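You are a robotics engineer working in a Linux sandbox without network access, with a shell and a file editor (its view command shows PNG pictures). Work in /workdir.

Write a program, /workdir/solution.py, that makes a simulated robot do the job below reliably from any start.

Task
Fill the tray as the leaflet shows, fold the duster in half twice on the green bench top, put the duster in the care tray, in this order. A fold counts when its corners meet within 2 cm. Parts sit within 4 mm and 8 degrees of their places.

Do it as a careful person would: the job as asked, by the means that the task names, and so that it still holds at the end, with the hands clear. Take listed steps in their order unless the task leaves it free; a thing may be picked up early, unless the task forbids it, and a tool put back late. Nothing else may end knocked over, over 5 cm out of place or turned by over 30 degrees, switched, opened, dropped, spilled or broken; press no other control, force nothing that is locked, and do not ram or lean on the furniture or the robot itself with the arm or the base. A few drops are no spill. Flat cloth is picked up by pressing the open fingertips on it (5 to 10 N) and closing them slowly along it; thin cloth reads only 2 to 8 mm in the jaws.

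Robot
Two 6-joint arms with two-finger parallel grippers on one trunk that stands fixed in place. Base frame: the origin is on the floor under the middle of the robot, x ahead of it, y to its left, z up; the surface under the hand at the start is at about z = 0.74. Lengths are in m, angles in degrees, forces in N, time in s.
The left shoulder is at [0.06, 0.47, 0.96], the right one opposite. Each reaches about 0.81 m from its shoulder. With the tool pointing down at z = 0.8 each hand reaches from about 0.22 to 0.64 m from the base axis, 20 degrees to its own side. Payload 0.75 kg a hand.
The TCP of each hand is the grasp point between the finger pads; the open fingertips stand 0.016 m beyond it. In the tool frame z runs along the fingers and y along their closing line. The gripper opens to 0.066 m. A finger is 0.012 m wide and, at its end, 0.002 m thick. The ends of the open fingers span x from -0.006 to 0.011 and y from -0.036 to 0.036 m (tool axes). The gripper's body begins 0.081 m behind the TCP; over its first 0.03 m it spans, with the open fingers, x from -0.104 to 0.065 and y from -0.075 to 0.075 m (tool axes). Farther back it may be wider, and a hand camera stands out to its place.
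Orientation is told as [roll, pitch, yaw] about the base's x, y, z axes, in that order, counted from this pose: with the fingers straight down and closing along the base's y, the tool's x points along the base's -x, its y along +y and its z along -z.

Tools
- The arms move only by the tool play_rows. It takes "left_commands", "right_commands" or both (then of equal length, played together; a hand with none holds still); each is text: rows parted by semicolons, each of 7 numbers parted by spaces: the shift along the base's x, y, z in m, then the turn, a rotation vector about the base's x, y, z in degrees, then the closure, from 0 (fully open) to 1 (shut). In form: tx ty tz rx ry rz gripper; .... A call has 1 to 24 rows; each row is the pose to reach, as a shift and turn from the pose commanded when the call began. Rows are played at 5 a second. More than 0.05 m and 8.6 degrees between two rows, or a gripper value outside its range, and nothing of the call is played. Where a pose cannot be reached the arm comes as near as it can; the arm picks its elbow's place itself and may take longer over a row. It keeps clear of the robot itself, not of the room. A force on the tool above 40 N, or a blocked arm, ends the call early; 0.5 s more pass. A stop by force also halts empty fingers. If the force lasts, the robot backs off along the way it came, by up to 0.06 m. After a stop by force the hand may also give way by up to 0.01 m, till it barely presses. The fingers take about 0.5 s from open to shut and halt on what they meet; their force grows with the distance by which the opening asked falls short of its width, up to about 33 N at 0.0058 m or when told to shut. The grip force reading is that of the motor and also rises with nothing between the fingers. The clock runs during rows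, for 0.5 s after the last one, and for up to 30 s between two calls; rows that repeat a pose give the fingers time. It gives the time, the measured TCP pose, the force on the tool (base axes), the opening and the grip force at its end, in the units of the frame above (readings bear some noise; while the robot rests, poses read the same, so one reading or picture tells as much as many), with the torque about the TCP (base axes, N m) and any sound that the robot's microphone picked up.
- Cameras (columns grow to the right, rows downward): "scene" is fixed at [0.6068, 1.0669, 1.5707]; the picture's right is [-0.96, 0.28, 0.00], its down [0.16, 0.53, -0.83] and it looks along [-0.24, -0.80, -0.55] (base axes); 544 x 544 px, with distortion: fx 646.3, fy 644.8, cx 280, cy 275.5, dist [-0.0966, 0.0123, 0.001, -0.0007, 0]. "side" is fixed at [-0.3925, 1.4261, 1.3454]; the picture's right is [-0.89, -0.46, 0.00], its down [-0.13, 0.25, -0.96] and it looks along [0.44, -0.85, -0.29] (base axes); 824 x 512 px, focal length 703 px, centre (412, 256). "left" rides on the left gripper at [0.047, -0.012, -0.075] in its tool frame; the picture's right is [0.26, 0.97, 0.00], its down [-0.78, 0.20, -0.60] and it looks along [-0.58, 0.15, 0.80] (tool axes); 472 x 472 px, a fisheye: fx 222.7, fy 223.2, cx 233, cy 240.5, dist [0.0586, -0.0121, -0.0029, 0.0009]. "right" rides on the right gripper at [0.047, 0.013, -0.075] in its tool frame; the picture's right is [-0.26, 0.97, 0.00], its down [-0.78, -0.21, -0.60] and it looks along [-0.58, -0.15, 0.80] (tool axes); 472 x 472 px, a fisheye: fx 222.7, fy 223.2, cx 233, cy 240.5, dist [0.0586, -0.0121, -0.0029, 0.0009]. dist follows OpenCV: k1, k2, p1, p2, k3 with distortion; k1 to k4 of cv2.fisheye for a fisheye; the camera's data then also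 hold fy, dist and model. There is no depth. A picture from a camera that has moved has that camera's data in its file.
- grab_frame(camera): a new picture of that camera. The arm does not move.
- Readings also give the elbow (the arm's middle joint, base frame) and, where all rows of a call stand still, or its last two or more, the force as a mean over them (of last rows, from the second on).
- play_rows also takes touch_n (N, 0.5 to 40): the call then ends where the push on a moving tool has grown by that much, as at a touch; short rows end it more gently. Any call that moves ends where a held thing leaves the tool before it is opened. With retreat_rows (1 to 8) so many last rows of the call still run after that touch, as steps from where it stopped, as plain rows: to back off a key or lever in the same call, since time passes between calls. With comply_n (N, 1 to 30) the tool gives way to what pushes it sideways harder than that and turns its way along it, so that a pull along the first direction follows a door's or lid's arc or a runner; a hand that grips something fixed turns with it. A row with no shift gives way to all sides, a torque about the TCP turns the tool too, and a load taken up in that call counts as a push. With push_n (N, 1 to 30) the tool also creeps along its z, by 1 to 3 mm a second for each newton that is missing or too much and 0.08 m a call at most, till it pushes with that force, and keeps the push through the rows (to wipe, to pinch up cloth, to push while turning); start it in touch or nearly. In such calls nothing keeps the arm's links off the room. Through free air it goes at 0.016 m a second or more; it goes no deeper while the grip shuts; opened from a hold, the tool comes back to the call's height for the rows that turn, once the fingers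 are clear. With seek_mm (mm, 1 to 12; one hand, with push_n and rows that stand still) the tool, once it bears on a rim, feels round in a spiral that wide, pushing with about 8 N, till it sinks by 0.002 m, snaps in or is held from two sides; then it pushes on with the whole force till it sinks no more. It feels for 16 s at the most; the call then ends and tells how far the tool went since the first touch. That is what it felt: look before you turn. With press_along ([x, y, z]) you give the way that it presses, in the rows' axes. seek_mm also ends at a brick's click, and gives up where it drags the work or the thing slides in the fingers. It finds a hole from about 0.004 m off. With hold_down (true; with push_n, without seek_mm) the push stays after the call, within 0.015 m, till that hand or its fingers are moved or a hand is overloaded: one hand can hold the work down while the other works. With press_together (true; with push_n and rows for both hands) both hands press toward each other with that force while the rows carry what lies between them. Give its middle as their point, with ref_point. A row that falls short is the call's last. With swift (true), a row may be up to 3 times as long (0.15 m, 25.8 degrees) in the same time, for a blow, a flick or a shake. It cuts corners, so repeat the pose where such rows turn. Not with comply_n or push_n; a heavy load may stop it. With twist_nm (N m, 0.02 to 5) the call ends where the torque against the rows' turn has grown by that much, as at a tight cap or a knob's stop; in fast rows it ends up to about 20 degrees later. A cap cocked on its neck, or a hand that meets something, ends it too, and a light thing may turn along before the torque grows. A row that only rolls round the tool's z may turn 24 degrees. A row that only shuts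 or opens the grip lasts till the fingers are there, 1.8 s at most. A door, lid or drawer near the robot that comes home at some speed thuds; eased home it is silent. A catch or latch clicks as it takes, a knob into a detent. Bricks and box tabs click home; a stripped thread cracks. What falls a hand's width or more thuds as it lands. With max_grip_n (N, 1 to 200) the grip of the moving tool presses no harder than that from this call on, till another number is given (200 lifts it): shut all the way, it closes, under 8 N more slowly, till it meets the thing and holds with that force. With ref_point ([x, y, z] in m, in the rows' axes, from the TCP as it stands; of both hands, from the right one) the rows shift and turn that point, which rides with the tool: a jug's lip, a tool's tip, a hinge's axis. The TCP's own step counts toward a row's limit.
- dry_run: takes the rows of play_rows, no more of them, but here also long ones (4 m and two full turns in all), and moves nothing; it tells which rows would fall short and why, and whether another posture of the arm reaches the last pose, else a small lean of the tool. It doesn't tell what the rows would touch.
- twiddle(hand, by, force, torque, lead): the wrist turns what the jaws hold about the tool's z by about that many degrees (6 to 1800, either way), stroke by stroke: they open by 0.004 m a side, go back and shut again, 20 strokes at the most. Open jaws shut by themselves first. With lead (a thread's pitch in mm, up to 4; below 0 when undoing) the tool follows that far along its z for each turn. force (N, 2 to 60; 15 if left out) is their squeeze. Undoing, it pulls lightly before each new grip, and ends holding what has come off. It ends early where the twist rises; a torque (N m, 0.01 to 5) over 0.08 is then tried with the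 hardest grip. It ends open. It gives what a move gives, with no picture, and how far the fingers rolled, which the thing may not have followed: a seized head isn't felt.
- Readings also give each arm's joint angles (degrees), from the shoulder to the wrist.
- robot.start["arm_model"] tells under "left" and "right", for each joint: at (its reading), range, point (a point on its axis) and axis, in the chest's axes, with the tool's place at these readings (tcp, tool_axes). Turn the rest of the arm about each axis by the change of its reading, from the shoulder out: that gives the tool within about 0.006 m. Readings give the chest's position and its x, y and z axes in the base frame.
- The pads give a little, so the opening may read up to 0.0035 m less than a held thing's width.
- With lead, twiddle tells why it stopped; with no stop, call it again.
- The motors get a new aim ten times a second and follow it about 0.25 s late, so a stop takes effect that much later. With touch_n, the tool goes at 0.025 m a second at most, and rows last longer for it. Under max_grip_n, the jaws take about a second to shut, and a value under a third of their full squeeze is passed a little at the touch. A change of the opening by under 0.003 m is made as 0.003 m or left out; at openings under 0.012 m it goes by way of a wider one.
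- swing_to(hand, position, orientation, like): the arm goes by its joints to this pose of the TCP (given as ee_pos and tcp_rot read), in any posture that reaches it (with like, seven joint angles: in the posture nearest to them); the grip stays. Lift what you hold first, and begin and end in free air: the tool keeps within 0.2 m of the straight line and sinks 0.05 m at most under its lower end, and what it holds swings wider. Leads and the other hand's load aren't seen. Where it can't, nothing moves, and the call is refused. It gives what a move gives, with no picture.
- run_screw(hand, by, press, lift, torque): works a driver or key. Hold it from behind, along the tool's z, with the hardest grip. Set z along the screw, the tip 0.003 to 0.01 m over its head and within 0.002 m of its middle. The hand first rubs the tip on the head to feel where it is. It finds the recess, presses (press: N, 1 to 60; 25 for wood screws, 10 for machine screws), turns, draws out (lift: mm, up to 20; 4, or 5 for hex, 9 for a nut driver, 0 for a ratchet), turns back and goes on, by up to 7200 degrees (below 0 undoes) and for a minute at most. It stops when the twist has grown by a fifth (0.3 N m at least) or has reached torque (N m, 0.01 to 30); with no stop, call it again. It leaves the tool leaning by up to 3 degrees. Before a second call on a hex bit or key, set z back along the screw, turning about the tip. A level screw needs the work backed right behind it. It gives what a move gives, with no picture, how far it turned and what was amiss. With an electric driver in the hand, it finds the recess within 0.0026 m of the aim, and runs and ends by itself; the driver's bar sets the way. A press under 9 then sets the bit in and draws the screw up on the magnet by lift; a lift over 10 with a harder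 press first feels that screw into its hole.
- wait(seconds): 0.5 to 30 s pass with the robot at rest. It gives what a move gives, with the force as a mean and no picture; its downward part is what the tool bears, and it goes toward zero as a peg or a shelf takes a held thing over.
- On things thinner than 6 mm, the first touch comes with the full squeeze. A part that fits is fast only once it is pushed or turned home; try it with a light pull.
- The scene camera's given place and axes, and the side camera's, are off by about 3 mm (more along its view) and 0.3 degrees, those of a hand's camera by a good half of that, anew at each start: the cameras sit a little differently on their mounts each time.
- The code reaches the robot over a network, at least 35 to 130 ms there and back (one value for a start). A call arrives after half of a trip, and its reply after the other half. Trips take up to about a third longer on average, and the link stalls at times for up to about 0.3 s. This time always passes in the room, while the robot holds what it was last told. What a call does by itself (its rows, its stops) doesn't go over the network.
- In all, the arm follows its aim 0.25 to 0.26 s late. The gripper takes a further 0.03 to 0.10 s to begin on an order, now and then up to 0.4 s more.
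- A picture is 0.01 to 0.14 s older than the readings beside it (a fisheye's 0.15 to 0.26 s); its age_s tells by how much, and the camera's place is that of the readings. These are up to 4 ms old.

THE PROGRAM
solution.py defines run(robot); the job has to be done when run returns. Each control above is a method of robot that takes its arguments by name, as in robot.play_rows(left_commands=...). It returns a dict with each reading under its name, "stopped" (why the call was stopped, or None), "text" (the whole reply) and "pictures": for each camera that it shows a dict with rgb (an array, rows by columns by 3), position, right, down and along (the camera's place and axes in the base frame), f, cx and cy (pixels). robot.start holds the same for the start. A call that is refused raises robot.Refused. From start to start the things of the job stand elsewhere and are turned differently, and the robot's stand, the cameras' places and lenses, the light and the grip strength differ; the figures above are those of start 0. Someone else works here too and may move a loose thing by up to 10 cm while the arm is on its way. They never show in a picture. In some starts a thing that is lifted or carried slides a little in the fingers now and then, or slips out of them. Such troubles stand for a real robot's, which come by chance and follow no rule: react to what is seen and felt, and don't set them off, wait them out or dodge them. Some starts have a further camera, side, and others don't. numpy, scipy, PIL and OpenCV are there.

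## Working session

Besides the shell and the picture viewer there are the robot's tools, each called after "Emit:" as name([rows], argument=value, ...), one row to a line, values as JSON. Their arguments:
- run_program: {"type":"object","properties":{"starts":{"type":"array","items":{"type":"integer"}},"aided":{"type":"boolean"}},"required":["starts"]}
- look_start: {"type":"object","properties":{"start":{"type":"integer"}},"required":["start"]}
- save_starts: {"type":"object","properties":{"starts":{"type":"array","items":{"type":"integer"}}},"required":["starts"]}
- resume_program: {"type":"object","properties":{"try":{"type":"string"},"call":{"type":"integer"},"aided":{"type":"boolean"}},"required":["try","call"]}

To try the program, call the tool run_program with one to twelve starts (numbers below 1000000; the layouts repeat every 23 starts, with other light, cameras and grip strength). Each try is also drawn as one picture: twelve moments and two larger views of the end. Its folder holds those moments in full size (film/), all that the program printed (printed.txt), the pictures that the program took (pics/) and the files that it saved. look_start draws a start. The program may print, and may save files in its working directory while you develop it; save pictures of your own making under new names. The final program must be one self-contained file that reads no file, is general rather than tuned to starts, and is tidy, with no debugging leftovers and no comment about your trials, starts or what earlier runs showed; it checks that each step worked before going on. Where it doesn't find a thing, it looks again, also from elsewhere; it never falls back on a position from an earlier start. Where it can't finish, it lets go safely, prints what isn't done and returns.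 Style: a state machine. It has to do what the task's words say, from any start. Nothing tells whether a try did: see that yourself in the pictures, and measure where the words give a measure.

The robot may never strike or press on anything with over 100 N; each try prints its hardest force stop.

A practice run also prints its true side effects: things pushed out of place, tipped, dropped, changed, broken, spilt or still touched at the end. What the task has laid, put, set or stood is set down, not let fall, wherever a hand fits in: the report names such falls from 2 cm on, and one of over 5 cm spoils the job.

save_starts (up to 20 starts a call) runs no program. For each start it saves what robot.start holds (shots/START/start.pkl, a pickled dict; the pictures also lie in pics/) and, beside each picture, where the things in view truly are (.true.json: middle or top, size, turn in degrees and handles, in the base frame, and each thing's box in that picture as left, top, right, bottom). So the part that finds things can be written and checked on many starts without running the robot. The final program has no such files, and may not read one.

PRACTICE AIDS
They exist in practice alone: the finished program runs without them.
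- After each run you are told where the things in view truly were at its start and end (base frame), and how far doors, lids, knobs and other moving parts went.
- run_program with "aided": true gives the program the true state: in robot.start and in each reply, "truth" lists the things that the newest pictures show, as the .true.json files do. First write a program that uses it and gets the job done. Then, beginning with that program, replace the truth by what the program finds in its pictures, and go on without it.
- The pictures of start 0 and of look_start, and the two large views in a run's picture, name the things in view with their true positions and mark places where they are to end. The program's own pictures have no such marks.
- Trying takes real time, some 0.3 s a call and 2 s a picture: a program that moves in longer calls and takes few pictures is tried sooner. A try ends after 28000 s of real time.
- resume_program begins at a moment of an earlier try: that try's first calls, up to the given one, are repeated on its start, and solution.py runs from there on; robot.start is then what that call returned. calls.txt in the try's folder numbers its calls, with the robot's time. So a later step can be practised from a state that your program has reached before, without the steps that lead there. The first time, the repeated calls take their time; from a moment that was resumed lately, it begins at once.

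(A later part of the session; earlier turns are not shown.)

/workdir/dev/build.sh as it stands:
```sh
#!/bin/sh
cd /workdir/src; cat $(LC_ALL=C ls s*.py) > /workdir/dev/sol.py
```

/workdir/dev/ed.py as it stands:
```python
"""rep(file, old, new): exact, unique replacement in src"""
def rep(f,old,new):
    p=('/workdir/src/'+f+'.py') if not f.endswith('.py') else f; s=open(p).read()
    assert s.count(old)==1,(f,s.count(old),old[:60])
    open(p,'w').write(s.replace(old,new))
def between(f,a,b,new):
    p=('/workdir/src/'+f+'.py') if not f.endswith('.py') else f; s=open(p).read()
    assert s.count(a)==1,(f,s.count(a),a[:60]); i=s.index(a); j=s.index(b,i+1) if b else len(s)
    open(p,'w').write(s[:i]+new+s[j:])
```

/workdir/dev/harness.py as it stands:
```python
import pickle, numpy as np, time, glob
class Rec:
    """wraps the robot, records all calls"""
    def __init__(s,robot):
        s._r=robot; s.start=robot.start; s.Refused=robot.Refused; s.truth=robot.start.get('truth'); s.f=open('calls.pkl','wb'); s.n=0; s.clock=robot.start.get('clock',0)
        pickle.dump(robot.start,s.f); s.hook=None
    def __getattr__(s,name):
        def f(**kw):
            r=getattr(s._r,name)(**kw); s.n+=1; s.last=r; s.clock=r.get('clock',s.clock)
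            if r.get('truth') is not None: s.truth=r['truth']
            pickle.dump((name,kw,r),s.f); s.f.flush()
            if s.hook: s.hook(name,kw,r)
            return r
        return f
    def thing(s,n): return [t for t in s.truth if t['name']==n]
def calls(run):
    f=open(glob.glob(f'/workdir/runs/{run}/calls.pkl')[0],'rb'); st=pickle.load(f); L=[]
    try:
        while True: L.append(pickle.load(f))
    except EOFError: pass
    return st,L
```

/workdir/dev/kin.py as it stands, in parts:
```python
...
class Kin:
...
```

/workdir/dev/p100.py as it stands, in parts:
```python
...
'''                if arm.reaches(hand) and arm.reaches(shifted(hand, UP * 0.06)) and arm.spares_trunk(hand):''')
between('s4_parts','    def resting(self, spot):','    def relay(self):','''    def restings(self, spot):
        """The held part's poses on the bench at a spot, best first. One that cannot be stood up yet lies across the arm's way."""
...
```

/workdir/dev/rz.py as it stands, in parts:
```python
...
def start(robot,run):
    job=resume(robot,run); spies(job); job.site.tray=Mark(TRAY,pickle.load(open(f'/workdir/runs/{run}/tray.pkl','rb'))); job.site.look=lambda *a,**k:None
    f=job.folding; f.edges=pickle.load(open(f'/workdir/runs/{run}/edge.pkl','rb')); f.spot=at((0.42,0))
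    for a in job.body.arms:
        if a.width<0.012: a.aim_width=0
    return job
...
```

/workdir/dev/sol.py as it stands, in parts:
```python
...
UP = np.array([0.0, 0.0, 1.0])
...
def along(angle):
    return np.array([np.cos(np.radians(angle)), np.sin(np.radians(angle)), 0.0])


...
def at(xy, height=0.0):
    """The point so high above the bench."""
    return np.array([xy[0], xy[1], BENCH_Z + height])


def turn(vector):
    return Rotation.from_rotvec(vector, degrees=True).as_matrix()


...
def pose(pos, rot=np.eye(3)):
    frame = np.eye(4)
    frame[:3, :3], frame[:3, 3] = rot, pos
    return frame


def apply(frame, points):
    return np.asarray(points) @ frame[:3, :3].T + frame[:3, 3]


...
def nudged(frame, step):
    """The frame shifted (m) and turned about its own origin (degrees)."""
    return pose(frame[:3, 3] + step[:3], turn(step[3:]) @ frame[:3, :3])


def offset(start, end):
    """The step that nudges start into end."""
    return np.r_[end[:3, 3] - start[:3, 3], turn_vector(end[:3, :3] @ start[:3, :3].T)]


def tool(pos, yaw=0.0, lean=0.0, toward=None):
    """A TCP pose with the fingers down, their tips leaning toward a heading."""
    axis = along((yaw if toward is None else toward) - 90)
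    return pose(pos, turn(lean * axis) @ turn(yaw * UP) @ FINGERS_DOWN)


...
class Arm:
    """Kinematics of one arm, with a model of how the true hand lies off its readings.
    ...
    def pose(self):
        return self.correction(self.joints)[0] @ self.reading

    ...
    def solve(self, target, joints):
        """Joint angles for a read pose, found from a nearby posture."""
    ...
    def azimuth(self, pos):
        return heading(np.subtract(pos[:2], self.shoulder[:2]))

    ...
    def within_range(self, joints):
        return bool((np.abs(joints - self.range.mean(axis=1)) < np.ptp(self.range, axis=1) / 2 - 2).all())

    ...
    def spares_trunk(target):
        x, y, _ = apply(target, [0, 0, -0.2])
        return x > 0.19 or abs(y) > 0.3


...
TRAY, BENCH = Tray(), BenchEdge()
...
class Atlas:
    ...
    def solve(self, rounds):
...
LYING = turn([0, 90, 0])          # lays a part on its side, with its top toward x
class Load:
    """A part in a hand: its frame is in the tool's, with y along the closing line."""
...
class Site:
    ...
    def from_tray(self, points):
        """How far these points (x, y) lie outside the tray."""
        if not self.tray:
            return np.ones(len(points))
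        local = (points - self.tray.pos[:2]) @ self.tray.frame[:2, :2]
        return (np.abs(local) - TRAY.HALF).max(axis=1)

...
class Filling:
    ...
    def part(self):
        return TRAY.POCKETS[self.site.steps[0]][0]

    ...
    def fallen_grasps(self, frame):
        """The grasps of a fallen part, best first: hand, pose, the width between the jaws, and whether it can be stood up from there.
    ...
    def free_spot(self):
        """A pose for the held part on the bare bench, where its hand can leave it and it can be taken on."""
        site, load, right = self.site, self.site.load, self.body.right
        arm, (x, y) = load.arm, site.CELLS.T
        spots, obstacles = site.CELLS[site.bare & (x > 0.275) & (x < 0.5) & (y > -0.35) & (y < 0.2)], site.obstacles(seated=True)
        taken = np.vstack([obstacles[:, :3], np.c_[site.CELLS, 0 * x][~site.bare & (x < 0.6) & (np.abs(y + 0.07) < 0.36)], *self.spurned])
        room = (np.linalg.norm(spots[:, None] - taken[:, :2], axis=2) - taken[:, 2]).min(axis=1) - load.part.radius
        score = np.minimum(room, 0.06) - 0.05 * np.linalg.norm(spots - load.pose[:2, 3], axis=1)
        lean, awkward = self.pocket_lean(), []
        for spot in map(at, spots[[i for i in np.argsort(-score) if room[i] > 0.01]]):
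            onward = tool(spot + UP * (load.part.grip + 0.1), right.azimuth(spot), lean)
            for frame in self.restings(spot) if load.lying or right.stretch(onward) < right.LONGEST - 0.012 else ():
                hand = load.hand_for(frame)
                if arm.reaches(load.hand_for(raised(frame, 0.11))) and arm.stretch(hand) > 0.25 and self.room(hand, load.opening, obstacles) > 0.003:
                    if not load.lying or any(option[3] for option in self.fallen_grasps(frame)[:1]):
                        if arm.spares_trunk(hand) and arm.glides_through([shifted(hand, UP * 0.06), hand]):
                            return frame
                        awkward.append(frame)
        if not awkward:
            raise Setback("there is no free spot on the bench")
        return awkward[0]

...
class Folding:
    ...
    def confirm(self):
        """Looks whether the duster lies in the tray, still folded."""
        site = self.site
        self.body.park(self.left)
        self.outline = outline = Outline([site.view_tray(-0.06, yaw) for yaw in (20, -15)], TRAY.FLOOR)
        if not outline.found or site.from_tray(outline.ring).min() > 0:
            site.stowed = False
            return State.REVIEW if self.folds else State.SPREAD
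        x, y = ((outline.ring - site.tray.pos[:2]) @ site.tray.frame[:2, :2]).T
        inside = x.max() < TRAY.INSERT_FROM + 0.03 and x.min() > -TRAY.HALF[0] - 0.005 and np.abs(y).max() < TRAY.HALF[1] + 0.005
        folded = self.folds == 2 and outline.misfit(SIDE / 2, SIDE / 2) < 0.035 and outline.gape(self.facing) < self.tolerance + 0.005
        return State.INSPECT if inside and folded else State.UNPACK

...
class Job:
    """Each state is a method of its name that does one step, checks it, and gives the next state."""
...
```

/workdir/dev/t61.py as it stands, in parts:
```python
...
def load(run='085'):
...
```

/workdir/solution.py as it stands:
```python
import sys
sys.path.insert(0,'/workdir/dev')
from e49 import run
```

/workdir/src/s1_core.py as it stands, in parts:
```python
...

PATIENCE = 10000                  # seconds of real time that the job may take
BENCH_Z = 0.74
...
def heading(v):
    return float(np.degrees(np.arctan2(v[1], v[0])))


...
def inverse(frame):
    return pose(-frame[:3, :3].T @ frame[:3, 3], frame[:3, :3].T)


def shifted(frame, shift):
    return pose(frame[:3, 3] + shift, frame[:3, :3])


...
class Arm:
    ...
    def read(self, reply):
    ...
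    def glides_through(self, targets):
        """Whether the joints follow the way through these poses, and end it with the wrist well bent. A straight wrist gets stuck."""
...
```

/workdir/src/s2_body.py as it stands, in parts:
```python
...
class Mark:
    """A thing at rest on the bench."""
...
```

```bash
cd /workdir/runs/098_start141; cut -c1-190 log.txt | tail -75
```

```text
117 186    seize left yaw 54 lean 0 width 31.2
118 188 RELAY
118 188    free_spot [322.4705 216.6395 757.1   ] tilt 90
120 190    see_load [   1.0259    0.7038   34.0537  126.7226    0.3025 -127.6716]
122 195      stop stopped in row 7 (left hand): the force on the tool changed by as much as was asked; the commanded pose now li
126 199 CHOOSE
126 199 SEARCH
127 199    find_fallen [280.0935 202.3785 757.1   ] heading -139 tilt 90
127 199 RETRIEVE
133 209    find_fallen [280.18   202.8853 757.1   ] heading -139 tilt 90
135 214    come_down [ 0.6932  0.1866 -1.0467 -0.2647  0.0677 -0.2755]
138 218    seize left yaw -139 lean 0 width 30.4
139 220 RELAY
139 220    free_spot [336.6836  60.4527 757.1   ] tilt 90
141 222    see_load [ -1.7619   0.6557  40.5559  -0.1854 -90.6797   0.0384]
143 226      stop stopped in row 7 (left hand): the force on the tool changed by as much as was asked; the commanded pose now li
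147 231 CHOOSE
147 231 SEARCH
148 231    find_fallen [300.2651  40.2507 757.1   ] heading -151 tilt 90
148 231 RETRIEVE
158 254    find_fallen [300.1622  40.2655 757.1   ] heading -151 tilt 90
160 258    come_down [ 0.8788 -0.7829  0.8276 -0.17    0.0156 -0.0898]
163 262    seize left yaw -151 lean 0 width 30.4
164 264 RELAY
164 264    free_spot [338.1412 -32.4144 757.1   ] tilt 90
166 266    see_load [ -0.9627   0.6499  41.7036  -0.0877 -90.0552  -0.3381]
168 271      stop stopped in row 6 (left hand): the force on the tool changed by as much as was asked; the commanded pose now li
172 275 CHOOSE
172 275 SEARCH
173 275    find_fallen [300.4009 -48.977  757.1   ] heading -155 tilt 90
173 275 RETRIEVE
181 296    find_fallen [300.6657 -48.7667 757.1   ] heading -155 tilt 90
183 301    come_down [-0.1933 -1.1821  2.1225 -0.2549 -0.1375  0.1774]
186 306    seize left yaw -155 lean 0 width 30.0
187 307 RELAY
187 307    free_spot [336.4758  70.821  757.1   ] tilt 90
189 309    see_load [ -0.0528   0.6655  40.8225  -0.0283 -90.2209  -0.7454]
191 314      stop stopped in row 10 (left hand): the force on the tool changed by as much as was asked; the commanded pose now l
195 318 CHOOSE
195 318 SEARCH
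196 318    find_fallen [297.6443  53.4336 757.1   ] heading -150 tilt 90
196 318 RETRIEVE
206 341    find_fallen [297.5245  53.425  757.1   ] heading -152 tilt 90
208 346    come_down [-0.4499  0.8583 -0.5073 -0.0972  0.1324 -0.2743]
211 350    seize left yaw -152 lean 0 width 30.4
212 352 RELAY
212 352    free_spot [414.7264  23.6237 757.1   ] tilt 90
214 354    see_load [  1.4188   0.4438  41.1991  -0.2679 -89.4097  -0.4094]
216 358      stop stopped in row 7 (left hand): the force on the tool changed by as much as was asked; the commanded pose now li
220 363 CHOOSE
220 363 SEARCH
221 363    find_fallen [376.1274   5.0685 757.1   ] heading -146 tilt 90
221 363 RETRIEVE
225 372    find_fallen [375.1496   4.4132 757.1   ] heading -146 tilt 90
227 377    come_down [-0.9981  0.1751 -1.5913  0.2884  0.0698 -0.2396]
230 381    seize left yaw -146 lean 35 width 32.3
231 383 RELAY
231 383    free_spot [440. -70. 740.] tilt 0
233 387    see_load [ -1.0156  -0.1078  43.4743  -0.0736 -52.1861   0.5326]
235 392      stop stopped in row 10 (left hand): the force on the tool changed by as much as was asked; the commanded pose now l
239 396 CHOOSE
241 400    choose oil bottle right [440.5924 -66.973 ] yaw 47 lean 0 True
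241 400 PICK
246 408    come_down [-0.3824  0.7154  1.5147 -0.2154 -0.2985 -0.0961]
249 414    seize right yaw 47 lean 0 width 32.3
251 415    see_load [ 2.3841 -0.2505 45.3685  0.0856  0.6442 -0.1699]
251 415 INSERT
254 420    see_load [ 1.9712  0.1607 45.5415  0.1254  0.5292 -0.1696]
256 426    come_down [ 0.5135  0.2091  0.3346  0.1206  0.1192 -0.0521]
257 426    see_load [ 1.8292  0.1601 45.6442  0.1497  0.4108 -0.1693]
258 428      stop stopped in row 6 (right hand): the force on the tool changed by as much as was asked; the commanded pose now l
258 428    in pocket [0.7996 0.1929 0.0012]
261 432 CHECK
263 434    is_seated True
264 436 END [0, 1] cpu 32.97481353 real 562.3816862290114
```

View /workdir/runs/098_start141/film.png

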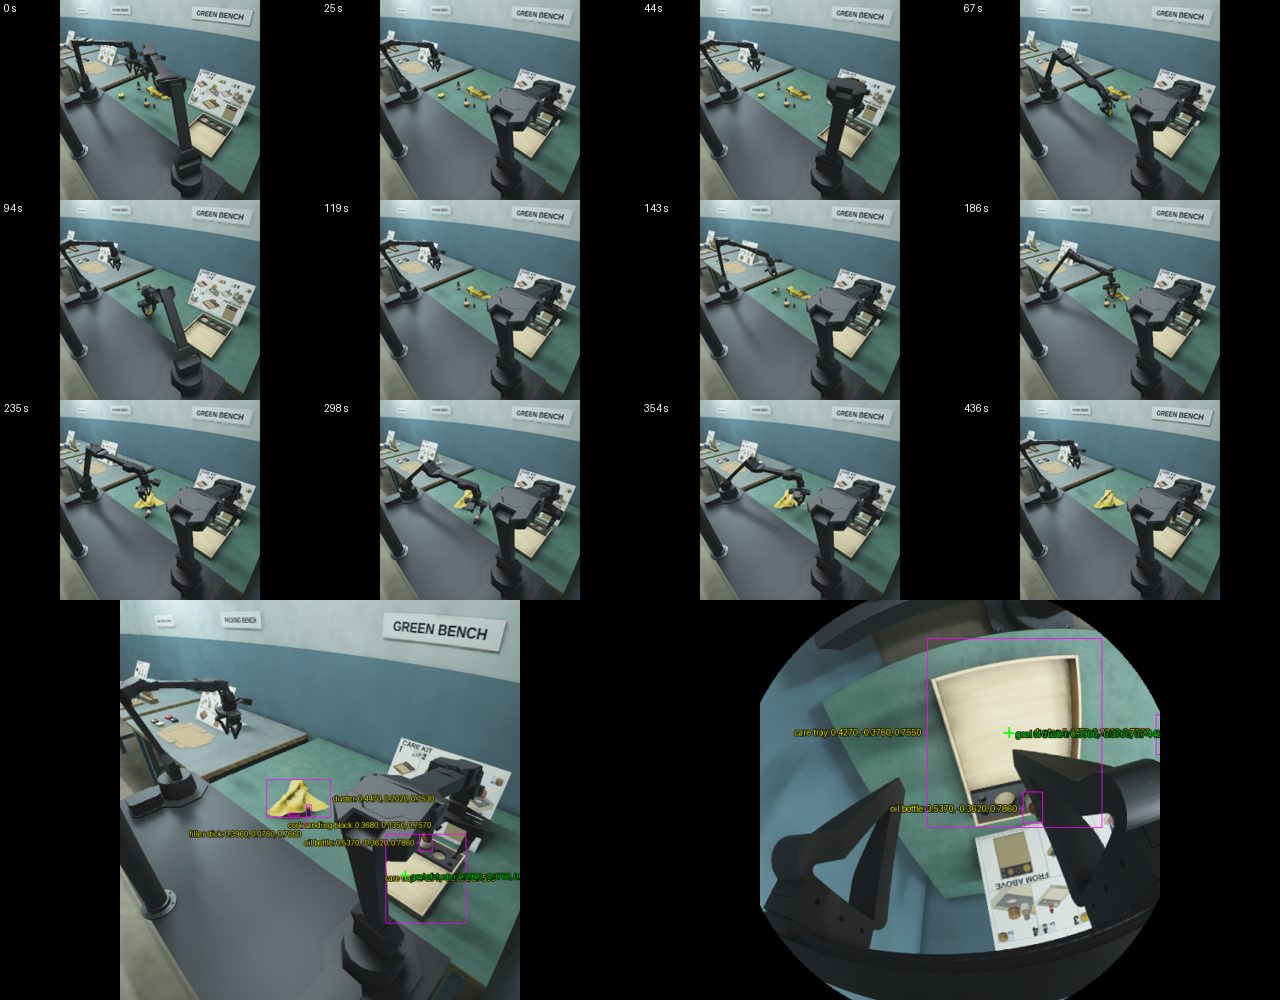

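```bash
cd /workdir/runs/098_start141; cut -c1-210 log.txt | head -n -72 | tail -42; ls pics | tr '\n' ' ' | cut -c1-1500
```

```text
60 92    seize right yaw 64 lean 0 width 52.1
62 94    see_load [ 0.1704 -0.4715 25.2969 -0.1647  0.3822  0.1445]
62 94 INSERT
65 100    see_load [-1.0342  0.5083 25.1066 -0.0295  0.1593  0.1446]
68 108    come_down [-0.3952 -0.4385 -0.5244 -0.0027 -0.1389 -0.0004]
69 108    see_load [-0.7081  0.7652 24.7808  0.1728  0.1558  0.1449]
70 110      stop stopped in row 5 (right hand): the force on the tool changed by as much as was asked; the commanded pose now l
70 110    in pocket [0.5156 0.8295 5.8579]
73 114 CHECK
75 116    is_seated True
75 116 CHOOSE
77 120    choose oil bottle left [491.8046 390.6497] yaw -10 lean 15 False
77 120 PICK
83 129    come_down [ 0.6518 -0.0444 -0.7415 -0.3805  0.0764  0.1717]
86 134    seize left yaw -10 lean 15 width 32.3
88 136    see_load [  3.9855   0.0703  45.0549  -0.2889 -13.8606  -0.4676]
88 136 RELAY
88 136    free_spot [300.  30. 740.] tilt 0
89 137      stop stopped in row 5 (left hand): the held thing left the tool; the commanded pose is now the measured one
89 137 SETBACK stopped in row 5 (left hand): the held thing left the tool; the commanded pose is now the measured one
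89 137 REGROUP
92 140 CHOOSE
92 140 SEARCH
93 140    find_fallen [431.9411 373.4183 757.1   ] heading -162 tilt 90
93 140 RETRIEVE
97 148    find_fallen [432.8371 371.3277 757.1   ] heading -162 tilt 90
99 153    come_down [ 0.0344 -0.9629  0.2464  0.1303 -0.0636  0.0039]
102 157    seize left yaw -162 lean 35 width 31.9
103 159 RELAY
103 159    free_spot [380. -20. 740.] tilt 0
104 162      stop stopped in row 11 (left hand): the held thing left the tool; the commanded pose is now the measured one
104 162 SETBACK stopped in row 11 (left hand): the held thing left the tool; the commanded pose is now the measured one
104 162 REGROUP
107 165 CHOOSE
107 165 SEARCH
108 165    find_fallen [488.4729 201.4154 757.1   ] heading -127 tilt 90
108 165 RETRIEVE
112 172    find_fallen [488.7472 200.9138 757.1   ] heading -126 tilt 90
114 177    come_down [ 0.7757  1.1787  2.0462 -0.3707 -0.2686  0.3368]
117 186    seize left yaw 54 lean 0 width 31.2
118 188 RELAY
118 188    free_spot [322.4705 216.6395 757.1   ] tilt 90
000_left.json 000_left.png 000_right.json 000_right.png 000_scene.json 000_scene.png 000_side.json 000_side.png 004_left.json 004_left.png 005_left.json 005_left.png 007_left.json 007_left.png 010_left.json 010_left.png 012_left.json 012_left.png 015_left.json 015_left.png 017_left.json 017_left.png 021_right.json 021_right.png 022_right.json 022_right.png 025_right.json 025_right.png 027_right.json 027_right.png 030_right.json 030_right.png 032_right.json 032_right.png 035_right.json 035_right.png 039_left.json 039_left.png 042_left.json 042_left.png 051_left.json 051_left.png 053_left.json 053_left.png 061_left.json 061_left.png 066_right.json 066_right.png 068_right.json 068_right.png 077_right.json 077_right.png 081_right.json 081_right.png 086_right.json 086_right.png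 093_right.json 093_right.png 098_left.json 098_left.png 100_left.json 100_left.png 109_left.json 109_left.png 113_left.json 113_left.png 114_left.json 114_left.png 119_left.json 119_left.png 131_left.json 131_left.png 132_left.json 132_left.png 137_left.json 137_left.png 146_left.json 146_left.png 153_left.json 153_left.png 154_left.json 154_left.png 161_left.json 161_left.png 170_left.json 170_left.png 176_left.json 176_left.png 177_left.json 177_left.png 189_left.json 189_left.png 198_left.json 198_left.png 204_left.json 204_left.png 205_left.json 205_left.png 214_left.json 214_left.png 223_left.json 223_left.png 230_left.json 230_left.png 231_left.json 231_left.png 242_left.json 242_left.png 251_left.jso
```

```bash
cd /workdir/dev; sed -n 1,14p t85.py; sed -n '149,160p' ../runs/098_start141/calls.txt | cut -c1-260; cat > t86.py <<'EOF'
import pickle,glob,numpy as np
from sol import *
st=pickle.load(open(sorted(glob.glob('/workdir/shots/*/start.pkl'))[0],'rb'))
arm=Arm('left',st)
for mid,top in (((.280,.202),-139),((.300,.040),-151),((.300,-.049),-155),((.298,.053),-150),((.376,.005),-146),((.432,.373),-162)):
    frame=pose(at(mid,0.017),turn(UP*top)@LYING)@pose(-UP*0.042)
    hand=tool(apply(frame,UP*0.04)+0.003*along(top),top,-35)
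    j=arm.joints; above=tool(hand[:3,3]+UP*0.15,arm.azimuth(hand[:3,3]),10)
    for a,b in ((arm.pose,above),(above,hand)):
        for s in np.linspace(0,1,12): j=arm.solve(nudged(a,s*offset(a,b)),j)
    print(mid,top,j.round(),arm.within_range(j),apply(hand,[0,0,-0.2]).round(3),arm.spares_trunk(hand))
print(arm.range)
EOF
python t86.py
```

```text
from kin import *
import time
for run,n,h,step,mid,head in (('097_start136',222,'left',3,(329.4,120.3,748),37),('097_start139',177,'right',1,(450.4,-61.4,757.1),-44),('097_start141',326,'right',4,(431,-89.3,748),-45),('097_start140',112,'right',0,(444.2,-219.4,766.4),90)):
    K=Kin.__new__(Kin); K.start,K.L=calls(run); K.arms={q:Arm(q,K.start) for q in('left','right')}; K.truth=[]
    K.st={q:v for q,v in K.L[n-1][2].items() if 'reach' not in q}
    for a in K.arms.values(): a.read(K.st)
    job=Job(K); cal=pickle.load(open(f'/workdir/runs/{run}/cal.pkl','rb'))
    for a in job.body.arms: a.errors,a.camera_shift=cal[a.side]; a.read(K.st); a.aim_width=0
    s=job.site; s.tray=Mark(TRAY,pickle.load(open(f'/workdir/runs/{run}/tray.pkl','rb'))); s.steps=list(range(step,5)); part=job.filling.part
    s.bare=(s.from_tray(s.CELLS)>0.005)&(s.CELLS[:,0]>0.23)&(np.linalg.norm(s.CELLS-[0.56,0.23],axis=1)>0.12)
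    arm=job.body.left if h=='left' else job.body.right
    fr=pose(np.array(mid)/1e3,turn(UP*head)@LYING)@pose(-UP*part.height/2); s.load=Load(arm,part,inverse(arm.pose)@fr,2*part.radius); Load.gripped=True
    job.filling.carry([shifted(s.load.pose,UP*0.05)])
    t=time.time(); spot=job.filling.free_spot(); hand=s.load.hand_for(spot)
149 235.3 s play_rows
150 235.3 s dry_run
151 238.9 s play_rows
152 242.7 s play_rows
153 242.7 s dry_run
154 246.5 s play_rows
155 250.1 s play_rows
156 250.1 s dry_run
157 253.7 s play_rows
158 253.7 s grab_frame
159 255.5 s play_rows
160 258.3 s play_rows
(0.28, 0.202) -139 [ 69.  33. 116. -43.  53. -37.] True [0.193 0.126 0.921] True
(0.3, 0.04) -151 [ 74.  50.  78. -38.  66. -57.] True [ 0.199 -0.016  0.921] True
(0.3, -0.049) -155 [ 77.  68.  41. -35.  81. -70.] True [ 0.195 -0.098  0.921] True
(0.298, 0.053) -150 [ 74.  49.  81. -38.  65. -55.] True [ 0.198 -0.005  0.921] True
(0.376, 0.005) -146 [ 67.  64.  48. -35.  78. -68.] True [ 0.28  -0.06   0.921] True
(0.432, 0.373) -162 [  27.   27.  133. -103.   25.  -37.] True [0.322 0.337 0.921] True
[[-175.  175.]
 [-104.   70.]
 [   2.  178.]
 [-175.  175.]
 [-105.  126.]
 [-175.  175.]]
```

```bash
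cd /workdir/dev; cat > p102.py <<'EOF'
from ed import *
rep('s4_parts','''                    if not load.lying or any(option[3] for option in self.fallen_grasps(frame)[:1]):
                        if arm.spares_trunk(hand) and arm.glides_through([shifted(hand, UP * 0.06), hand]):
''','''                    then = [shifted(grasp, [-0.05, 0, 0]) for _, grasp, _, stands in (self.fallen_grasps(frame)[:1] if load.lying else ()) if stands]
                    if then or not load.lying:
                        if all(map(arm.spares_trunk, [hand] + then)) and arm.glides_through([shifted(hand, UP * 0.06), hand]):
''')
EOF
python p102.py; sh build.sh; timeout 60 python t85.py 2>&1 | tail -8
cat > t87.py <<'EOF'
from kin import *
import time
run,n='098_start141',187
K=Kin.__new__(Kin); K.start,K.L=calls(run); K.arms={q:Arm(q,K.start) for q in('left','right')}; K.truth=[]
K.st={q:v for q,v in K.L[n-1][2].items() if 'reach' not in q}
for a in K.arms.values(): a.read(K.st)
job=Job(K); cal=pickle.load(open(f'/workdir/runs/{run}/cal.pkl','rb'))
for a in job.body.arms: a.errors,a.camera_shift=cal[a.side]; a.read(K.st); a.aim_width=0
s=job.site; s.tray=Mark(TRAY,pickle.load(open(f'/workdir/runs/{run}/tray.pkl','rb'))); s.steps=list(range(1,5)); part=job.filling.part
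s.bare=(s.from_tray(s.CELLS)>0.005)&(s.CELLS[:,0]>0.23)&(np.linalg.norm(s.CELLS-[0.45,0.23],axis=1)>0.15)
arm=job.body.left
fr=pose(np.array([.3,-.049,.81]),turn(UP*-155)@LYING)@pose(-UP*part.height/2); s.load=Load(arm,part,inverse(arm.pose)@fr,2*part.radius); s.load.lying=True
t=time.time(); spot=job.filling.free_spot(); print(apply(spot,UP*0.042),heading(spot[:3,2]),time.time()-t, job.body.time_left, job.folding.tolerance)
EOF
timeout 60 python t87.py 2>&1 | tail -4
for d in ../runs/097_start*; do stat -c '%w %y' $d/log.txt | cut -c12-19,47-55; done
```

```text
    [ 66.4486  52.773   79.156  -60.5668  68.9326 123.2643] [249.7656  -8.4871 896.7704]
    [ 66.5097  40.5767  80.0715 -57.1804  74.6068 112.9598]
   back True park True
097_start140 spot [ 440. -160.  740.] yaw -30.772027703625188 az 39.22797229637481 glides True t 0.11 [ 43.5679  49.5814  66.1404 -22.0974  92.6026 -38.5919]
    [ 57.6316  40.9509  92.6611 -61.4964  66.7453 129.2622]
    [ 57.6274  49.0884  90.7949 -64.2968  64.0909 135.5974] [300.9058 -78.0554 879.9644]
    [ 57.631   33.5629  92.2314 -58.776   70.5367 121.9029]
   back True park True
[ 0.34   -0.01    0.7571] -149.76657080389776 0.12598729133605957 9999.870939576998 0.01671447010406143
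21:14:06 21:21:56
21:15:00 21:22:51
21:14:51 21:23:06
21:14:08 21:21:47
21:15:00 21:24:12
21:14:08 21:24:45
21:14:53 21:28:01
21:14:07 21:26:27
21:14:09 21:24:40
21:14:58 21:25:47
21:14:07 21:22:20
21:15:00 21:23:03
```

```bash
cd /workdir; sed -i 's/^PATIENCE = 10000 /PATIENCE = 10200 /' src/s1_core.py; sh dev/build.sh; cp dev/sol.py solution.py; cp solution.py dev/batch099.py; python -c "import solution; print(solution.PATIENCE)"; grep -n "open(\|truth\|pickle\|print(" solution.py; wc -l solution.py
```

```text
10200
2244:                print(f"{state.name.lower()}: {str(setback)[:100]}")
2257:                print(f"finish: {str(setback)[:100]}")
2261:        print("Done." if done and not undone else "Not done: " + ("; ".join(undone) or "the last checks did not pass") + ".")
2265 solution.py
```

Emit:
run_program(starts=[400,401,402,403,404,405,406,407,408,409,410,411])

```text
start 400: the program ran to its end; ended at 3903 s after 2066 calls; force stops 0; side effects: none; picture: runs/099_start400/film.png
truly, at the start (base frame, m): wax tin middle [0.381, 0.256, 0.755], turned 148.0 degrees; oil bottle middle [0.391, 0.086, 0.782], turned 21.0 degrees; cork sanding block middle [0.298, 0.06, 0.757], turned 57.0 degrees; filler stick middle [0.42, -0.165, 0.766], turned -80.0 degrees; filler stick middle [0.332, 0.17, 0.766], turned 156.0 degrees; duster middle [0.497, -0.047, 0.757], its own corners [[0.455, 0.065, 0.741], [0.479, -0.041, 0.741], [0.611, -0.126, 0.741], [0.416, -0.08, 0.741]], 27% lying open; green bench top top [0.608, -0.25, 0.74], turned -90.0 degrees; care tray top [0.391, -0.575, 0.744], turned -90.0 degrees; care tray middle [0.428, -0.575, 0.755], turned -90.0 degrees
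truly, at the end (base frame, m): wax tin middle [0.534, -0.502, 0.759], turned 16.0 degrees; oil bottle middle [0.534, -0.563, 0.786], turned -28.0 degrees; cork sanding block middle [0.532, -0.617, 0.761], turned 56.0 degrees; filler stick middle [0.552, -0.666, 0.77], turned -124.0 degrees; filler stick middle [0.515, -0.666, 0.77], turned 77.0 degrees; duster middle [0.386, -0.577, 0.749], its own corners [[0.449, -0.512, 0.749], [0.437, -0.498, 0.749], [0.444, -0.5, 0.748], [0.436, -0.49, 0.745]], 25% lying open; green bench top top [0.608, -0.25, 0.74], turned -90.0 degrees; care tray top [0.387, -0.575, 0.744], turned -91.0 degrees; care tray middle [0.424, -0.575, 0.755], turned -91.0 degrees; leaflet middle [0.725, -0.483, 0.873], turned -99.0 degrees
insert: the filler stick did not go into its pocket
peel: the fingers missed the duster
Not done: the duster's corners do not meet.

start 401: the program ran to its end; ended at 4403 s after 2174 calls; force stops 0; side effects: none; picture: runs/099_start401/film.png
truly, at the start (base frame, m): wax tin middle [0.371, 0.091, 0.755], turned -61.0 degrees; oil bottle middle [0.335, 0.246, 0.782], turned -76.0 degrees; cork sanding block middle [0.303, -0.045, 0.757], turned 8.0 degrees; filler stick middle [0.286, 0.073, 0.766], turned -95.0 degrees; filler stick middle [0.372, -0.122, 0.766], turned 60.0 degrees; duster middle [0.511, 0.062, 0.759], its own corners [[0.485, 0.176, 0.741], [0.495, 0.079, 0.741], [0.598, -0.04, 0.741], [0.467, 0.081, 0.766]], 19% lying open; green bench top top [0.608, -0.25, 0.74], turned -90.0 degrees; care tray top [0.391, -0.575, 0.744], turned -90.0 degrees
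truly, at the end (base frame, m): wax tin middle [0.537, -0.501, 0.759], turned 112.0 degrees; oil bottle middle [0.538, -0.561, 0.786], turned -148.0 degrees; cork sanding block middle [0.537, -0.617, 0.761], turned 10.0 degrees; filler stick middle [0.519, -0.666, 0.77], turned -161.0 degrees; filler stick middle [0.558, -0.666, 0.77], turned 12.0 degrees; duster middle [0.392, -0.57, 0.748], its own corners [[0.467, -0.523, 0.747], [0.451, -0.494, 0.756], [0.441, -0.482, 0.759], [0.446, -0.496, 0.745]], 27% lying open; green bench top top [0.608, -0.25, 0.74], turned -90.0 degrees; care tray top [0.391, -0.576, 0.744], turned -90.0 degrees; care tray middle [0.428, -0.576, 0.755], turned -90.0 degrees
peel: the fingers missed the duster
hang: the fingers missed the duster
drag: the fingers missed the duster
Not done: the duster's corners do not meet.

start 402: the program ran to its end; ended at 1571 s after 884 calls; force stops 0; side effects: none; picture: runs/099_start402/film.png
truly, at the start (base frame, m): wax tin middle [0.286, 0.379, 0.755], turned 20.0 degrees; oil bottle middle [0.382, 0.167, 0.782], turned -2.0 degrees; cork sanding block middle [0.287, 0.26, 0.757], turned 61.0 degrees; filler stick middle [0.498, 0.384, 0.766], turned 94.0 degrees; filler stick middle [0.243, 0.165, 0.766], turned -51.0 degrees; duster middle [0.533, 0.21, 0.759], its own corners [[0.492, 0.323, 0.741], [0.494, 0.214, 0.746], [0.65, 0.129, 0.741], [0.475, 0.22, 0.76]], 20% lying open; green bench top top [0.608, -0.05, 0.74], turned -90.0 degrees; care tray top [0.391, -0.375, 0.744], turned -90.0 degrees
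truly, at the end (base frame, m): wax tin middle [0.533, -0.303, 0.759], turned -72.0 degrees; oil bottle middle [0.535, -0.362, 0.786], turned -81.0 degrees; cork sanding block middle [0.535, -0.419, 0.761], turned 25.0 degrees; filler stick middle [0.517, -0.468, 0.77], turned -16.0 degrees; filler stick middle [0.555, -0.467, 0.77], turned -92.0 degrees; duster middle [0.388, -0.37, 0.749], its own corners [[0.44, -0.289, 0.748], [0.433, -0.318, 0.771], [0.448, -0.285, 0.747], [0.426, -0.284, 0.749]], 27% lying open; green bench top top [0.608, -0.05, 0.74], turned -90.0 degrees; care tray top [0.389, -0.377, 0.744], turned -90.0 degrees; care tray middle [0.426, -0.377, 0.755], turned -90.0 degrees
relay: stopped in row 5 (left hand): the held thing left the tool; the commanded pose is now the measured o
hang: the fingers missed the duster
hang: the fingers missed the duster
hang: the fingers missed the duster
spread: left hand out of reach, approached as far as the arm can: row 1 (row 1: the arm can't take that pose
Done.

start 403: the program ran to its end; ended at 3505 s after 1890 calls; force stops 0; side effects: none; picture: runs/099_start403/film.png
truly, at the start (base frame, m): wax tin middle [0.403, 0.401, 0.755], turned 11.0 degrees; oil bottle middle [0.42, 0.073, 0.782], turned 129.0 degrees; cork sanding block middle [0.39, 0.154, 0.757], turned -96.0 degrees; filler stick middle [0.329, -0.009, 0.766], turned -48.0 degrees; filler stick middle [0.29, 0.257, 0.766], turned -122.0 degrees; duster middle [0.545, 0.223, 0.759], its own corners [[0.529, 0.342, 0.741], [0.517, 0.245, 0.741], [0.643, 0.135, 0.741], [0.479, 0.232, 0.769]], 22% lying open; green bench top top [0.608, -0.05, 0.74], turned -90.0 degrees; care tray top [0.391, -0.375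, 0.744], turned -90.0 degrees; care tray middle [0.428, -0.375, 0.755], turned -90.0 degrees; leaflet middle [0.751, -0.102, 0.873], turned -93.0 degrees
truly, at the end (base frame, m): wax tin middle [0.537, -0.301, 0.759], turned -97.0 degrees; oil bottle middle [0.538, -0.36, 0.786], turned 53.0 degrees; cork sanding block middle [0.538, -0.417, 0.761], turned -90.0 degrees; filler stick middle [0.557, -0.465, 0.77], turned -106.0 degrees; filler stick middle [0.519, -0.465, 0.77], turned 153.0 degrees; duster middle [0.397, -0.388, 0.75], its own corners [[0.455, -0.311, 0.746], [0.454, -0.312, 0.75], [0.455, -0.311, 0.751], [0.452, -0.315, 0.752]], 23% lying open; green bench top top [0.608, -0.05, 0.74], turned -90.0 degrees; care tray top [0.391, -0.375, 0.744], turned -90.0 degrees; care tray middle [0.428, -0.375, 0.755], turned -90.0 degrees
drag: the fingers missed the duster
hang: the fingers missed the duster
drag: the fingers missed the duster
drag: the fingers missed the duster
smooth: left hand out of reach, approached as far as the arm can: row 10 (row 10: the arm can't take that po
Done.

start 404: the program ran to its end; ended at 1397 s after 795 calls; force stops 0; side effects: none; picture: runs/099_start404/film.png
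truly, at the start (base frame, m): wax tin middle [0.318, 0.249, 0.755], turned -8.0 degrees; oil bottle middle [0.447, 0.267, 0.782], turned -110.0 degrees; cork sanding block middle [0.393, 0.355, 0.757], turned -79.0 degrees; filler stick middle [0.312, 0.167, 0.766], turned -40.0 degrees; filler stick middle [0.337, 0.315, 0.766], turned 32.0 degrees; duster middle [0.56, 0.233, 0.756], its own corners [[0.552, 0.359, 0.742], [0.55, 0.266, 0.741], [0.66, 0.135, 0.741], [0.498, 0.244, 0.741]], 27% lying open; green bench top top [0.608, -0.05, 0.74], turned -90.0 degrees; care tray top [0.391, -0.375, 0.744], turned -90.0 degrees
truly, at the end (base frame, m): wax tin middle [0.535, -0.301, 0.759], turned -72.0 degrees; oil bottle middle [0.538, -0.361, 0.786], turned 115.0 degrees; cork sanding block middle [0.536, -0.417, 0.761], turned -145.0 degrees; filler stick middle [0.557, -0.465, 0.77], turned -125.0 degrees; filler stick middle [0.519, -0.464, 0.77], turned -47.0 degrees; duster middle [0.399, -0.39, 0.749], its own corners [[0.457, -0.315, 0.745], [0.457, -0.31, 0.746], [0.456, -0.311, 0.748], [0.441, -0.326, 0.769]], 25% lying open; green bench top top [0.608, -0.05, 0.74], turned -90.0 degrees; care tray top [0.391, -0.375, 0.744], turned -90.0 degrees; care tray middle [0.428, -0.375, 0.755], turned -90.0 degrees
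relay: stopped in row 11 (left hand): the held thing left the tool; the commanded pose is now the measured 
relay: stopped in row 9 (left hand): the held thing left the tool; the commanded pose is now the measured o
relay: stopped in row 15 (left hand): the held thing left the tool; the commanded pose is now the measured 
relay: stopped in row 14 (left hand): the held thing left the tool; the commanded pose is now the measured 
Done.

start 405: the program ran to its end; ended at 4544 s after 2406 calls; force stops 0; side effects: none; picture: runs/099_start405/film.png
truly, at the start (base frame, m): wax tin middle [0.331, 0.308, 0.755], turned -148.0 degrees; oil bottle middle [0.457, 0.38, 0.782], turned 13.0 degrees; cork sanding block middle [0.278, 0.077, 0.757], turned -145.0 degrees; filler stick middle [0.317, 0.181, 0.766], turned -156.0 degrees; filler stick middle [0.424, 0.265, 0.766], turned 46.0 degrees; duster middle [0.537, 0.177, 0.759], its own corners [[0.496, 0.287, 0.741], [0.536, 0.191, 0.741], [0.633, 0.1, 0.741], [0.482, 0.167, 0.767]], 20% lying open; green bench top top [0.608, -0.05, 0.74], turned -90.0 degrees; care tray top [0.391, -0.375, 0.744], turned -90.0 degrees; care tray middle [0.428, -0.375, 0.755], turned -90.0 degrees
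truly, at the end (base frame, m): wax tin middle [0.536, -0.299, 0.759], turned 85.0 degrees; oil bottle middle [0.537, -0.359, 0.786], turned -91.0 degrees; cork sanding block middle [0.538, -0.416, 0.761], turned -164.0 degrees; filler stick middle [0.555, -0.464, 0.77], turned 128.0 degrees; filler stick middle [0.519, -0.463, 0.77], turned -52.0 degrees; duster middle [0.408, 0.005, 0.743], its own corners [[0.256, 0.061, 0.747], [0.274, 0.053, 0.744], [0.549, 0.079, 0.741], [0.546, 0.077, 0.742]], 48% lying open; green bench top top [0.608, -0.05, 0.74], turned -90.0 degrees; care tray top [0.391, -0.373, 0.744], turned -90.0 degrees; care tray middle [0.428, -0.373, 0.755], turned -90.0 degrees
peel: the fingers missed the duster
drag: the fingers missed the duster
hang: the fingers missed the duster
hang: stopped in row 18 (right hand): the held thing left the tool; the commanded pose is now the measured
Not done: the duster is not folded twice; the duster is not in the tray.

start 406: the program ran to its end; ended at 4350 s after 2360 calls; force stops 0; side effects: none; picture: runs/099_start406/film.png
truly, at the start (base frame, m): wax tin middle [0.382, 0.268, 0.755], turned 147.0 degrees; oil bottle middle [0.506, 0.446, 0.782], turned -72.0 degrees; cork sanding block middle [0.289, 0.251, 0.757], turned -41.0 degrees; filler stick middle [0.4, -0.027, 0.766], turned -76.0 degrees; filler stick middle [0.305, 0.392, 0.766], turned -127.0 degrees; duster middle [0.49, 0.192, 0.756], its own corners [[0.481, 0.313, 0.741], [0.519, 0.204, 0.741], [0.578, 0.071, 0.741], [0.415, 0.213, 0.741]], 29% lying open; green bench top top [0.608, -0.05, 0.74], turned -90.0 degrees; care tray top [0.391, -0.375, 0.744], turned -90.0 degrees
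truly, at the end (base frame, m): wax tin middle [0.536, -0.301, 0.759], turned -20.0 degrees; oil bottle middle [0.538, -0.361, 0.786], turned 172.0 degrees; cork sanding block middle [0.536, -0.417, 0.761], turned -57.0 degrees; filler stick middle [0.557, -0.465, 0.77], turned -125.0 degrees; filler stick middle [0.519, -0.465, 0.77], turned 125.0 degrees; duster middle [0.385, -0.383, 0.75], its own corners [[0.418, -0.292, 0.746], [0.437, -0.309, 0.759], [0.441, -0.321, 0.757], [0.428, -0.296, 0.745]], 25% lying open; green bench top top [0.608, -0.05, 0.74], turned -90.0 degrees; care tray top [0.391, -0.375, 0.744], turned -90.0 degrees; care tray middle [0.428, -0.375, 0.755], turned -90.0 degrees
drag: the fingers missed the duster
drag: the fingers missed the duster
drag: the fingers missed the duster
Not done: the duster's corners do not meet.

start 407: the program ran to its end; ended at 1467 s after 802 calls; force stops 0; side effects: none; picture: runs/099_start407/film.png
truly, at the start (base frame, m): wax tin middle [0.475, 0.374, 0.755], turned 98.0 degrees; oil bottle middle [0.3, 0.422, 0.782], turned 46.0 degrees; cork sanding block middle [0.464, 0.051, 0.757], turned 84.0 degrees; filler stick middle [0.329, 0.297, 0.766], turned -160.0 degrees; filler stick middle [0.374, 0.333, 0.766], turned -61.0 degrees; duster middle [0.634, 0.284, 0.757], its own corners [[0.609, 0.411, 0.741], [0.626, 0.295, 0.741], [0.717, 0.174, 0.741], [0.575, 0.279, 0.741]], 22% lying open; green bench top top [0.658, 0.0, 0.74], turned -90.0 degrees; care tray top [0.441, -0.325, 0.744], turned -90.0 degrees; care tray middle [0.478, -0.325, 0.755], turned -90.0 degrees
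truly, at the end (base frame, m): wax tin middle [0.588, -0.253, 0.759], turned -49.0 degrees; oil bottle middle [0.589, -0.312, 0.786], turned -65.0 degrees; cork sanding block middle [0.588, -0.369, 0.761], turned 56.0 degrees; filler stick middle [0.609, -0.417, 0.77], turned 83.0 degrees; filler stick middle [0.571, -0.417, 0.77], turned -154.0 degrees; duster middle [0.451, -0.337, 0.75], its own corners [[0.51, -0.26, 0.749], [0.493, -0.271, 0.76], [0.51, -0.272, 0.763], [0.511, -0.257, 0.747]], 24% lying open; green bench top top [0.658, 0.0, 0.74], turned -90.0 degrees; care tray top [0.444, -0.327, 0.744], turned -90.0 degrees; care tray middle [0.481, -0.327, 0.755], turned -90.0 degrees
hang: the duster slipped out of the fingers
Done.

start 408: the program ran to its end; ended at 1369 s after 780 calls; force stops 0; side effects: none; picture: runs/099_start408/film.png
truly, at the start (base frame, m): wax tin middle [0.3, 0.263, 0.755], turned 52.0 degrees; oil bottle middle [0.4, 0.188, 0.782], turned 27.0 degrees; cork sanding block middle [0.419, 0.267, 0.757], turned 144.0 degrees; filler stick middle [0.294, 0.341, 0.766], turned 10.0 degrees; filler stick middle [0.334, 0.133, 0.766], turned 85.0 degrees; duster middle [0.565, 0.244, 0.756], its own corners [[0.507, 0.359, 0.745], [0.53, 0.246, 0.743], [0.667, 0.183, 0.741], [0.595, 0.274, 0.741]], 26% lying open; green bench top top [0.608, -0.05, 0.74], turned -90.0 degrees; care tray top [0.391, -0.375, 0.744], turned -90.0 degrees; care tray middle [0.428, -0.375, 0.755], turned -90.0 degrees
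truly, at the end (base frame, m): wax tin middle [0.536, -0.301, 0.759], turned -72.0 degrees; oil bottle middle [0.536, -0.36, 0.786], turned -17.0 degrees; cork sanding block middle [0.537, -0.417, 0.761], turned 101.0 degrees; filler stick middle [0.517, -0.464, 0.77], turned -81.0 degrees; filler stick middle [0.555, -0.465, 0.77], turned 11.0 degrees; duster middle [0.396, -0.378, 0.749], its own corners [[0.458, -0.302, 0.75], [0.457, -0.304, 0.75], [0.45, -0.308, 0.751], [0.459, -0.299, 0.748]], 24% lying open; green bench top top [0.608, -0.05, 0.74], turned -90.0 degrees; care tray top [0.391, -0.375, 0.744], turned -90.0 degrees; care tray middle [0.428, -0.375, 0.755], turned -90.0 degrees
hang: the fingers missed the duster
Done.

start 409: the program ran to its end; ended at 1517 s after 849 calls; force stops 0; side effects: none; picture: runs/099_start409/film.png
truly, at the start (base frame, m): wax tin middle [0.368, 0.408, 0.755], turned -96.0 degrees; oil bottle middle [0.346, 0.13, 0.782], turned -23.0 degrees; cork sanding block middle [0.338, 0.247, 0.757], turned 40.0 degrees; filler stick middle [0.299, 0.314, 0.766], turned 37.0 degrees; filler stick middle [0.279, 0.468, 0.766], turned 74.0 degrees; duster middle [0.536, 0.296, 0.758], its own corners [[0.494, 0.418, 0.744], [0.522, 0.317, 0.741], [0.634, 0.192, 0.741], [0.489, 0.293, 0.784]], 20% lying open; green bench top top [0.608, 0.05, 0.74], turned -90.0 degrees; care tray top [0.391, -0.275, 0.744], turned -90.0 degrees; care tray middle [0.428, -0.275, 0.755], turned -90.0 degrees
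truly, at the end (base frame, m): wax tin middle [0.536, -0.203, 0.759], turned 110.0 degrees; oil bottle middle [0.539, -0.263, 0.786], turned -97.0 degrees; cork sanding block middle [0.539, -0.32, 0.761], turned 18.0 degrees; filler stick middle [0.56, -0.367, 0.77], turned -53.0 degrees; filler stick middle [0.522, -0.367, 0.77], turned -50.0 degrees; duster middle [0.39, -0.286, 0.75], its own corners [[0.455, -0.215, 0.754], [0.45, -0.208, 0.745], [0.452, -0.206, 0.75], [0.414, -0.211, 0.763]], 24% lying open; green bench top top [0.608, 0.05, 0.74], turned -90.0 degrees; care tray top [0.393, -0.281, 0.744], turned -89.0 degrees; care tray middle [0.43, -0.28, 0.755], turned -89.0 degrees
Not done: the duster's corners do not meet.

start 410: the program ran to its end; ended at 834 s after 503 calls; force stops 0; side effects: none; picture: runs/099_start410/film.png
truly, at the start (base frame, m): wax tin middle [0.377, 0.281, 0.755], turned 140.0 degrees; oil bottle middle [0.313, 0.176, 0.782], turned -106.0 degrees; cork sanding block middle [0.297, 0.377, 0.757], turned -158.0 degrees; filler stick middle [0.29, 0.126, 0.766], turned 88.0 degrees; filler stick middle [0.381, 0.103, 0.766], turned -50.0 degrees; duster middle [0.551, 0.261, 0.76], its own corners [[0.532, 0.376, 0.741], [0.542, 0.276, 0.74], [0.655, 0.18, 0.741], [0.523, 0.307, 0.782]], 19% lying open; green bench top top [0.608, -0.05, 0.74], turned -90.0 degrees; care tray top [0.391, -0.375, 0.744], turned -90.0 degrees
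truly, at the end (base frame, m): wax tin middle [0.535, -0.301, 0.759], turned 0.0 degrees; oil bottle middle [0.537, -0.36, 0.786], turned -153.0 degrees; cork sanding block middle [0.537, -0.417, 0.761], turned 146.0 degrees; filler stick middle [0.518, -0.465, 0.77], turned 16.0 degrees; filler stick middle [0.555, -0.464, 0.77], turned -124.0 degrees; duster middle [0.387, -0.373, 0.748], its own corners [[0.43, -0.278, 0.746], [0.436, -0.292, 0.75], [0.438, -0.303, 0.75], [0.432, -0.279, 0.745]], 26% lying open; green bench top top [0.608, -0.05, 0.74], turned -90.0 degrees; care tray top [0.39, -0.375, 0.744], turned -90.0 degrees; care tray middle [0.427, -0.375, 0.755], turned -90.0 degrees
drag: the fingers missed the duster
Done.

start 411: the program ran to its end; ended at 1021 s after 603 calls; force stops 0; side effects: none; picture: runs/099_start411/film.png
truly, at the start (base frame, m): wax tin middle [0.431, 0.477, 0.755], turned 38.0 degrees; oil bottle middle [0.43, 0.224, 0.782], turned 34.0 degrees; cork sanding block middle [0.569, 0.419, 0.757], turned -74.0 degrees; filler stick middle [0.41, 0.37, 0.766], turned -9.0 degrees; filler stick middle [0.309, 0.377, 0.766], turned -102.0 degrees; duster middle [0.589, 0.255, 0.759], its own corners [[0.56, 0.367, 0.741], [0.597, 0.27, 0.741], [0.678, 0.169, 0.741], [0.547, 0.278, 0.778]], 20% lying open; green bench top top [0.658, 0.0, 0.74], turned -90.0 degrees; care tray top [0.441, -0.325, 0.744], turned -90.0 degrees
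truly, at the end (base frame, m): wax tin middle [0.587, -0.251, 0.759], turned -124.0 degrees; oil bottle middle [0.587, -0.311, 0.786], turned -87.0 degrees; cork sanding block middle [0.587, -0.367, 0.761], turned -107.0 degrees; filler stick middle [0.608, -0.416, 0.77], turned -100.0 degrees; filler stick middle [0.569, -0.415, 0.77], turned 161.0 degrees; duster middle [0.448, -0.329, 0.75], its own corners [[0.515, -0.25, 0.745], [0.501, -0.254, 0.746], [0.509, -0.255, 0.749], [0.511, -0.264, 0.748]], 25% lying open; green bench top top [0.658, 0.0, 0.74], turned -90.0 degrees; care tray top [0.441, -0.326, 0.744], turned -90.0 degrees; care tray middle [0.478, -0.326, 0.755], turned -90.0 degrees
insert: stopped in row 5 (right hand): the held thing left the tool; the commanded pose is now the measured 
relay: stopped in row 7 (left hand): the held thing left the tool; the commanded pose is now the measured o
Done.
```

```bash
cd /workdir; python - <<'EOF'
import numpy as np
C={400:[[449,-512,749],[437,-498,749],[444,-500,748],[436,-490,745]],401:[[467,-523,747],[451,-494,756],[441,-482,759],[446,-496,745]],
402:[[440,-289,748],[433,-318,771],[448,-285,747],[426,-284,749]],403:[[455,-311,746],[454,-312,750],[455,-311,751],[452,-315,752]],
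404:[[457,-315,745],[457,-310,746],[456,-311,748],[441,-326,769]],406:[[418,-292,746],[437,-309,759],[441,-321,757],[428,-296,745]],
407:[[510,-260,749],[493,-271,760],[510,-272,763],[511,-257,747]],408:[[458,-302,750],[457,-304,750],[450,-308,751],[459,-299,748]],
409:[[455,-215,754],[450,-208,745],[452,-206,750],[414,-211,763]],410:[[430,-278,746],[436,-292,750],[438,-303,750],[432,-279,745]],
411:[[515,-250,745],[501,-254,746],[509,-255,749],[511,-264,748]]}
print({k:round(float(np.linalg.norm(np.array(c)[:,None]-np.array(c),axis=2).max())) for k,c in C.items()})
EOF
sed -i 's/^PATIENCE = 10200 /PATIENCE = 25000 /' src/s1_core.py; sed -i 's/outline.gape(self.facing) < self.tolerance + 0.005/outline.gape(self.facing) < self.tolerance + 0.002/' src/s5_cloth.py
sh dev/build.sh; cp dev/sol.py solution.py; diff dev/batch099.py solution.py; python -c "import solution; print(solution.PATIENCE, callable(solution.run))"
```

```text
{400: 26, 401: 50, 402: 43, 403: 8, 404: 32, 406: 39, 407: 26, 408: 13, 409: 42, 410: 27, 411: 15}
10c10
< PATIENCE = 10200                  # seconds of real time that the job may take
---
> PATIENCE = 25000                  # seconds of real time that the job may take
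2188c2188
<         folded = self.folds == 2 and outline.misfit(SIDE / 2, SIDE / 2) < 0.035 and outline.gape(self.facing) < self.tolerance + 0.005
---
>         folded = self.folds == 2 and outline.misfit(SIDE / 2, SIDE / 2) < 0.035 and outline.gape(self.facing) < self.tolerance + 0.002
25000 True
```

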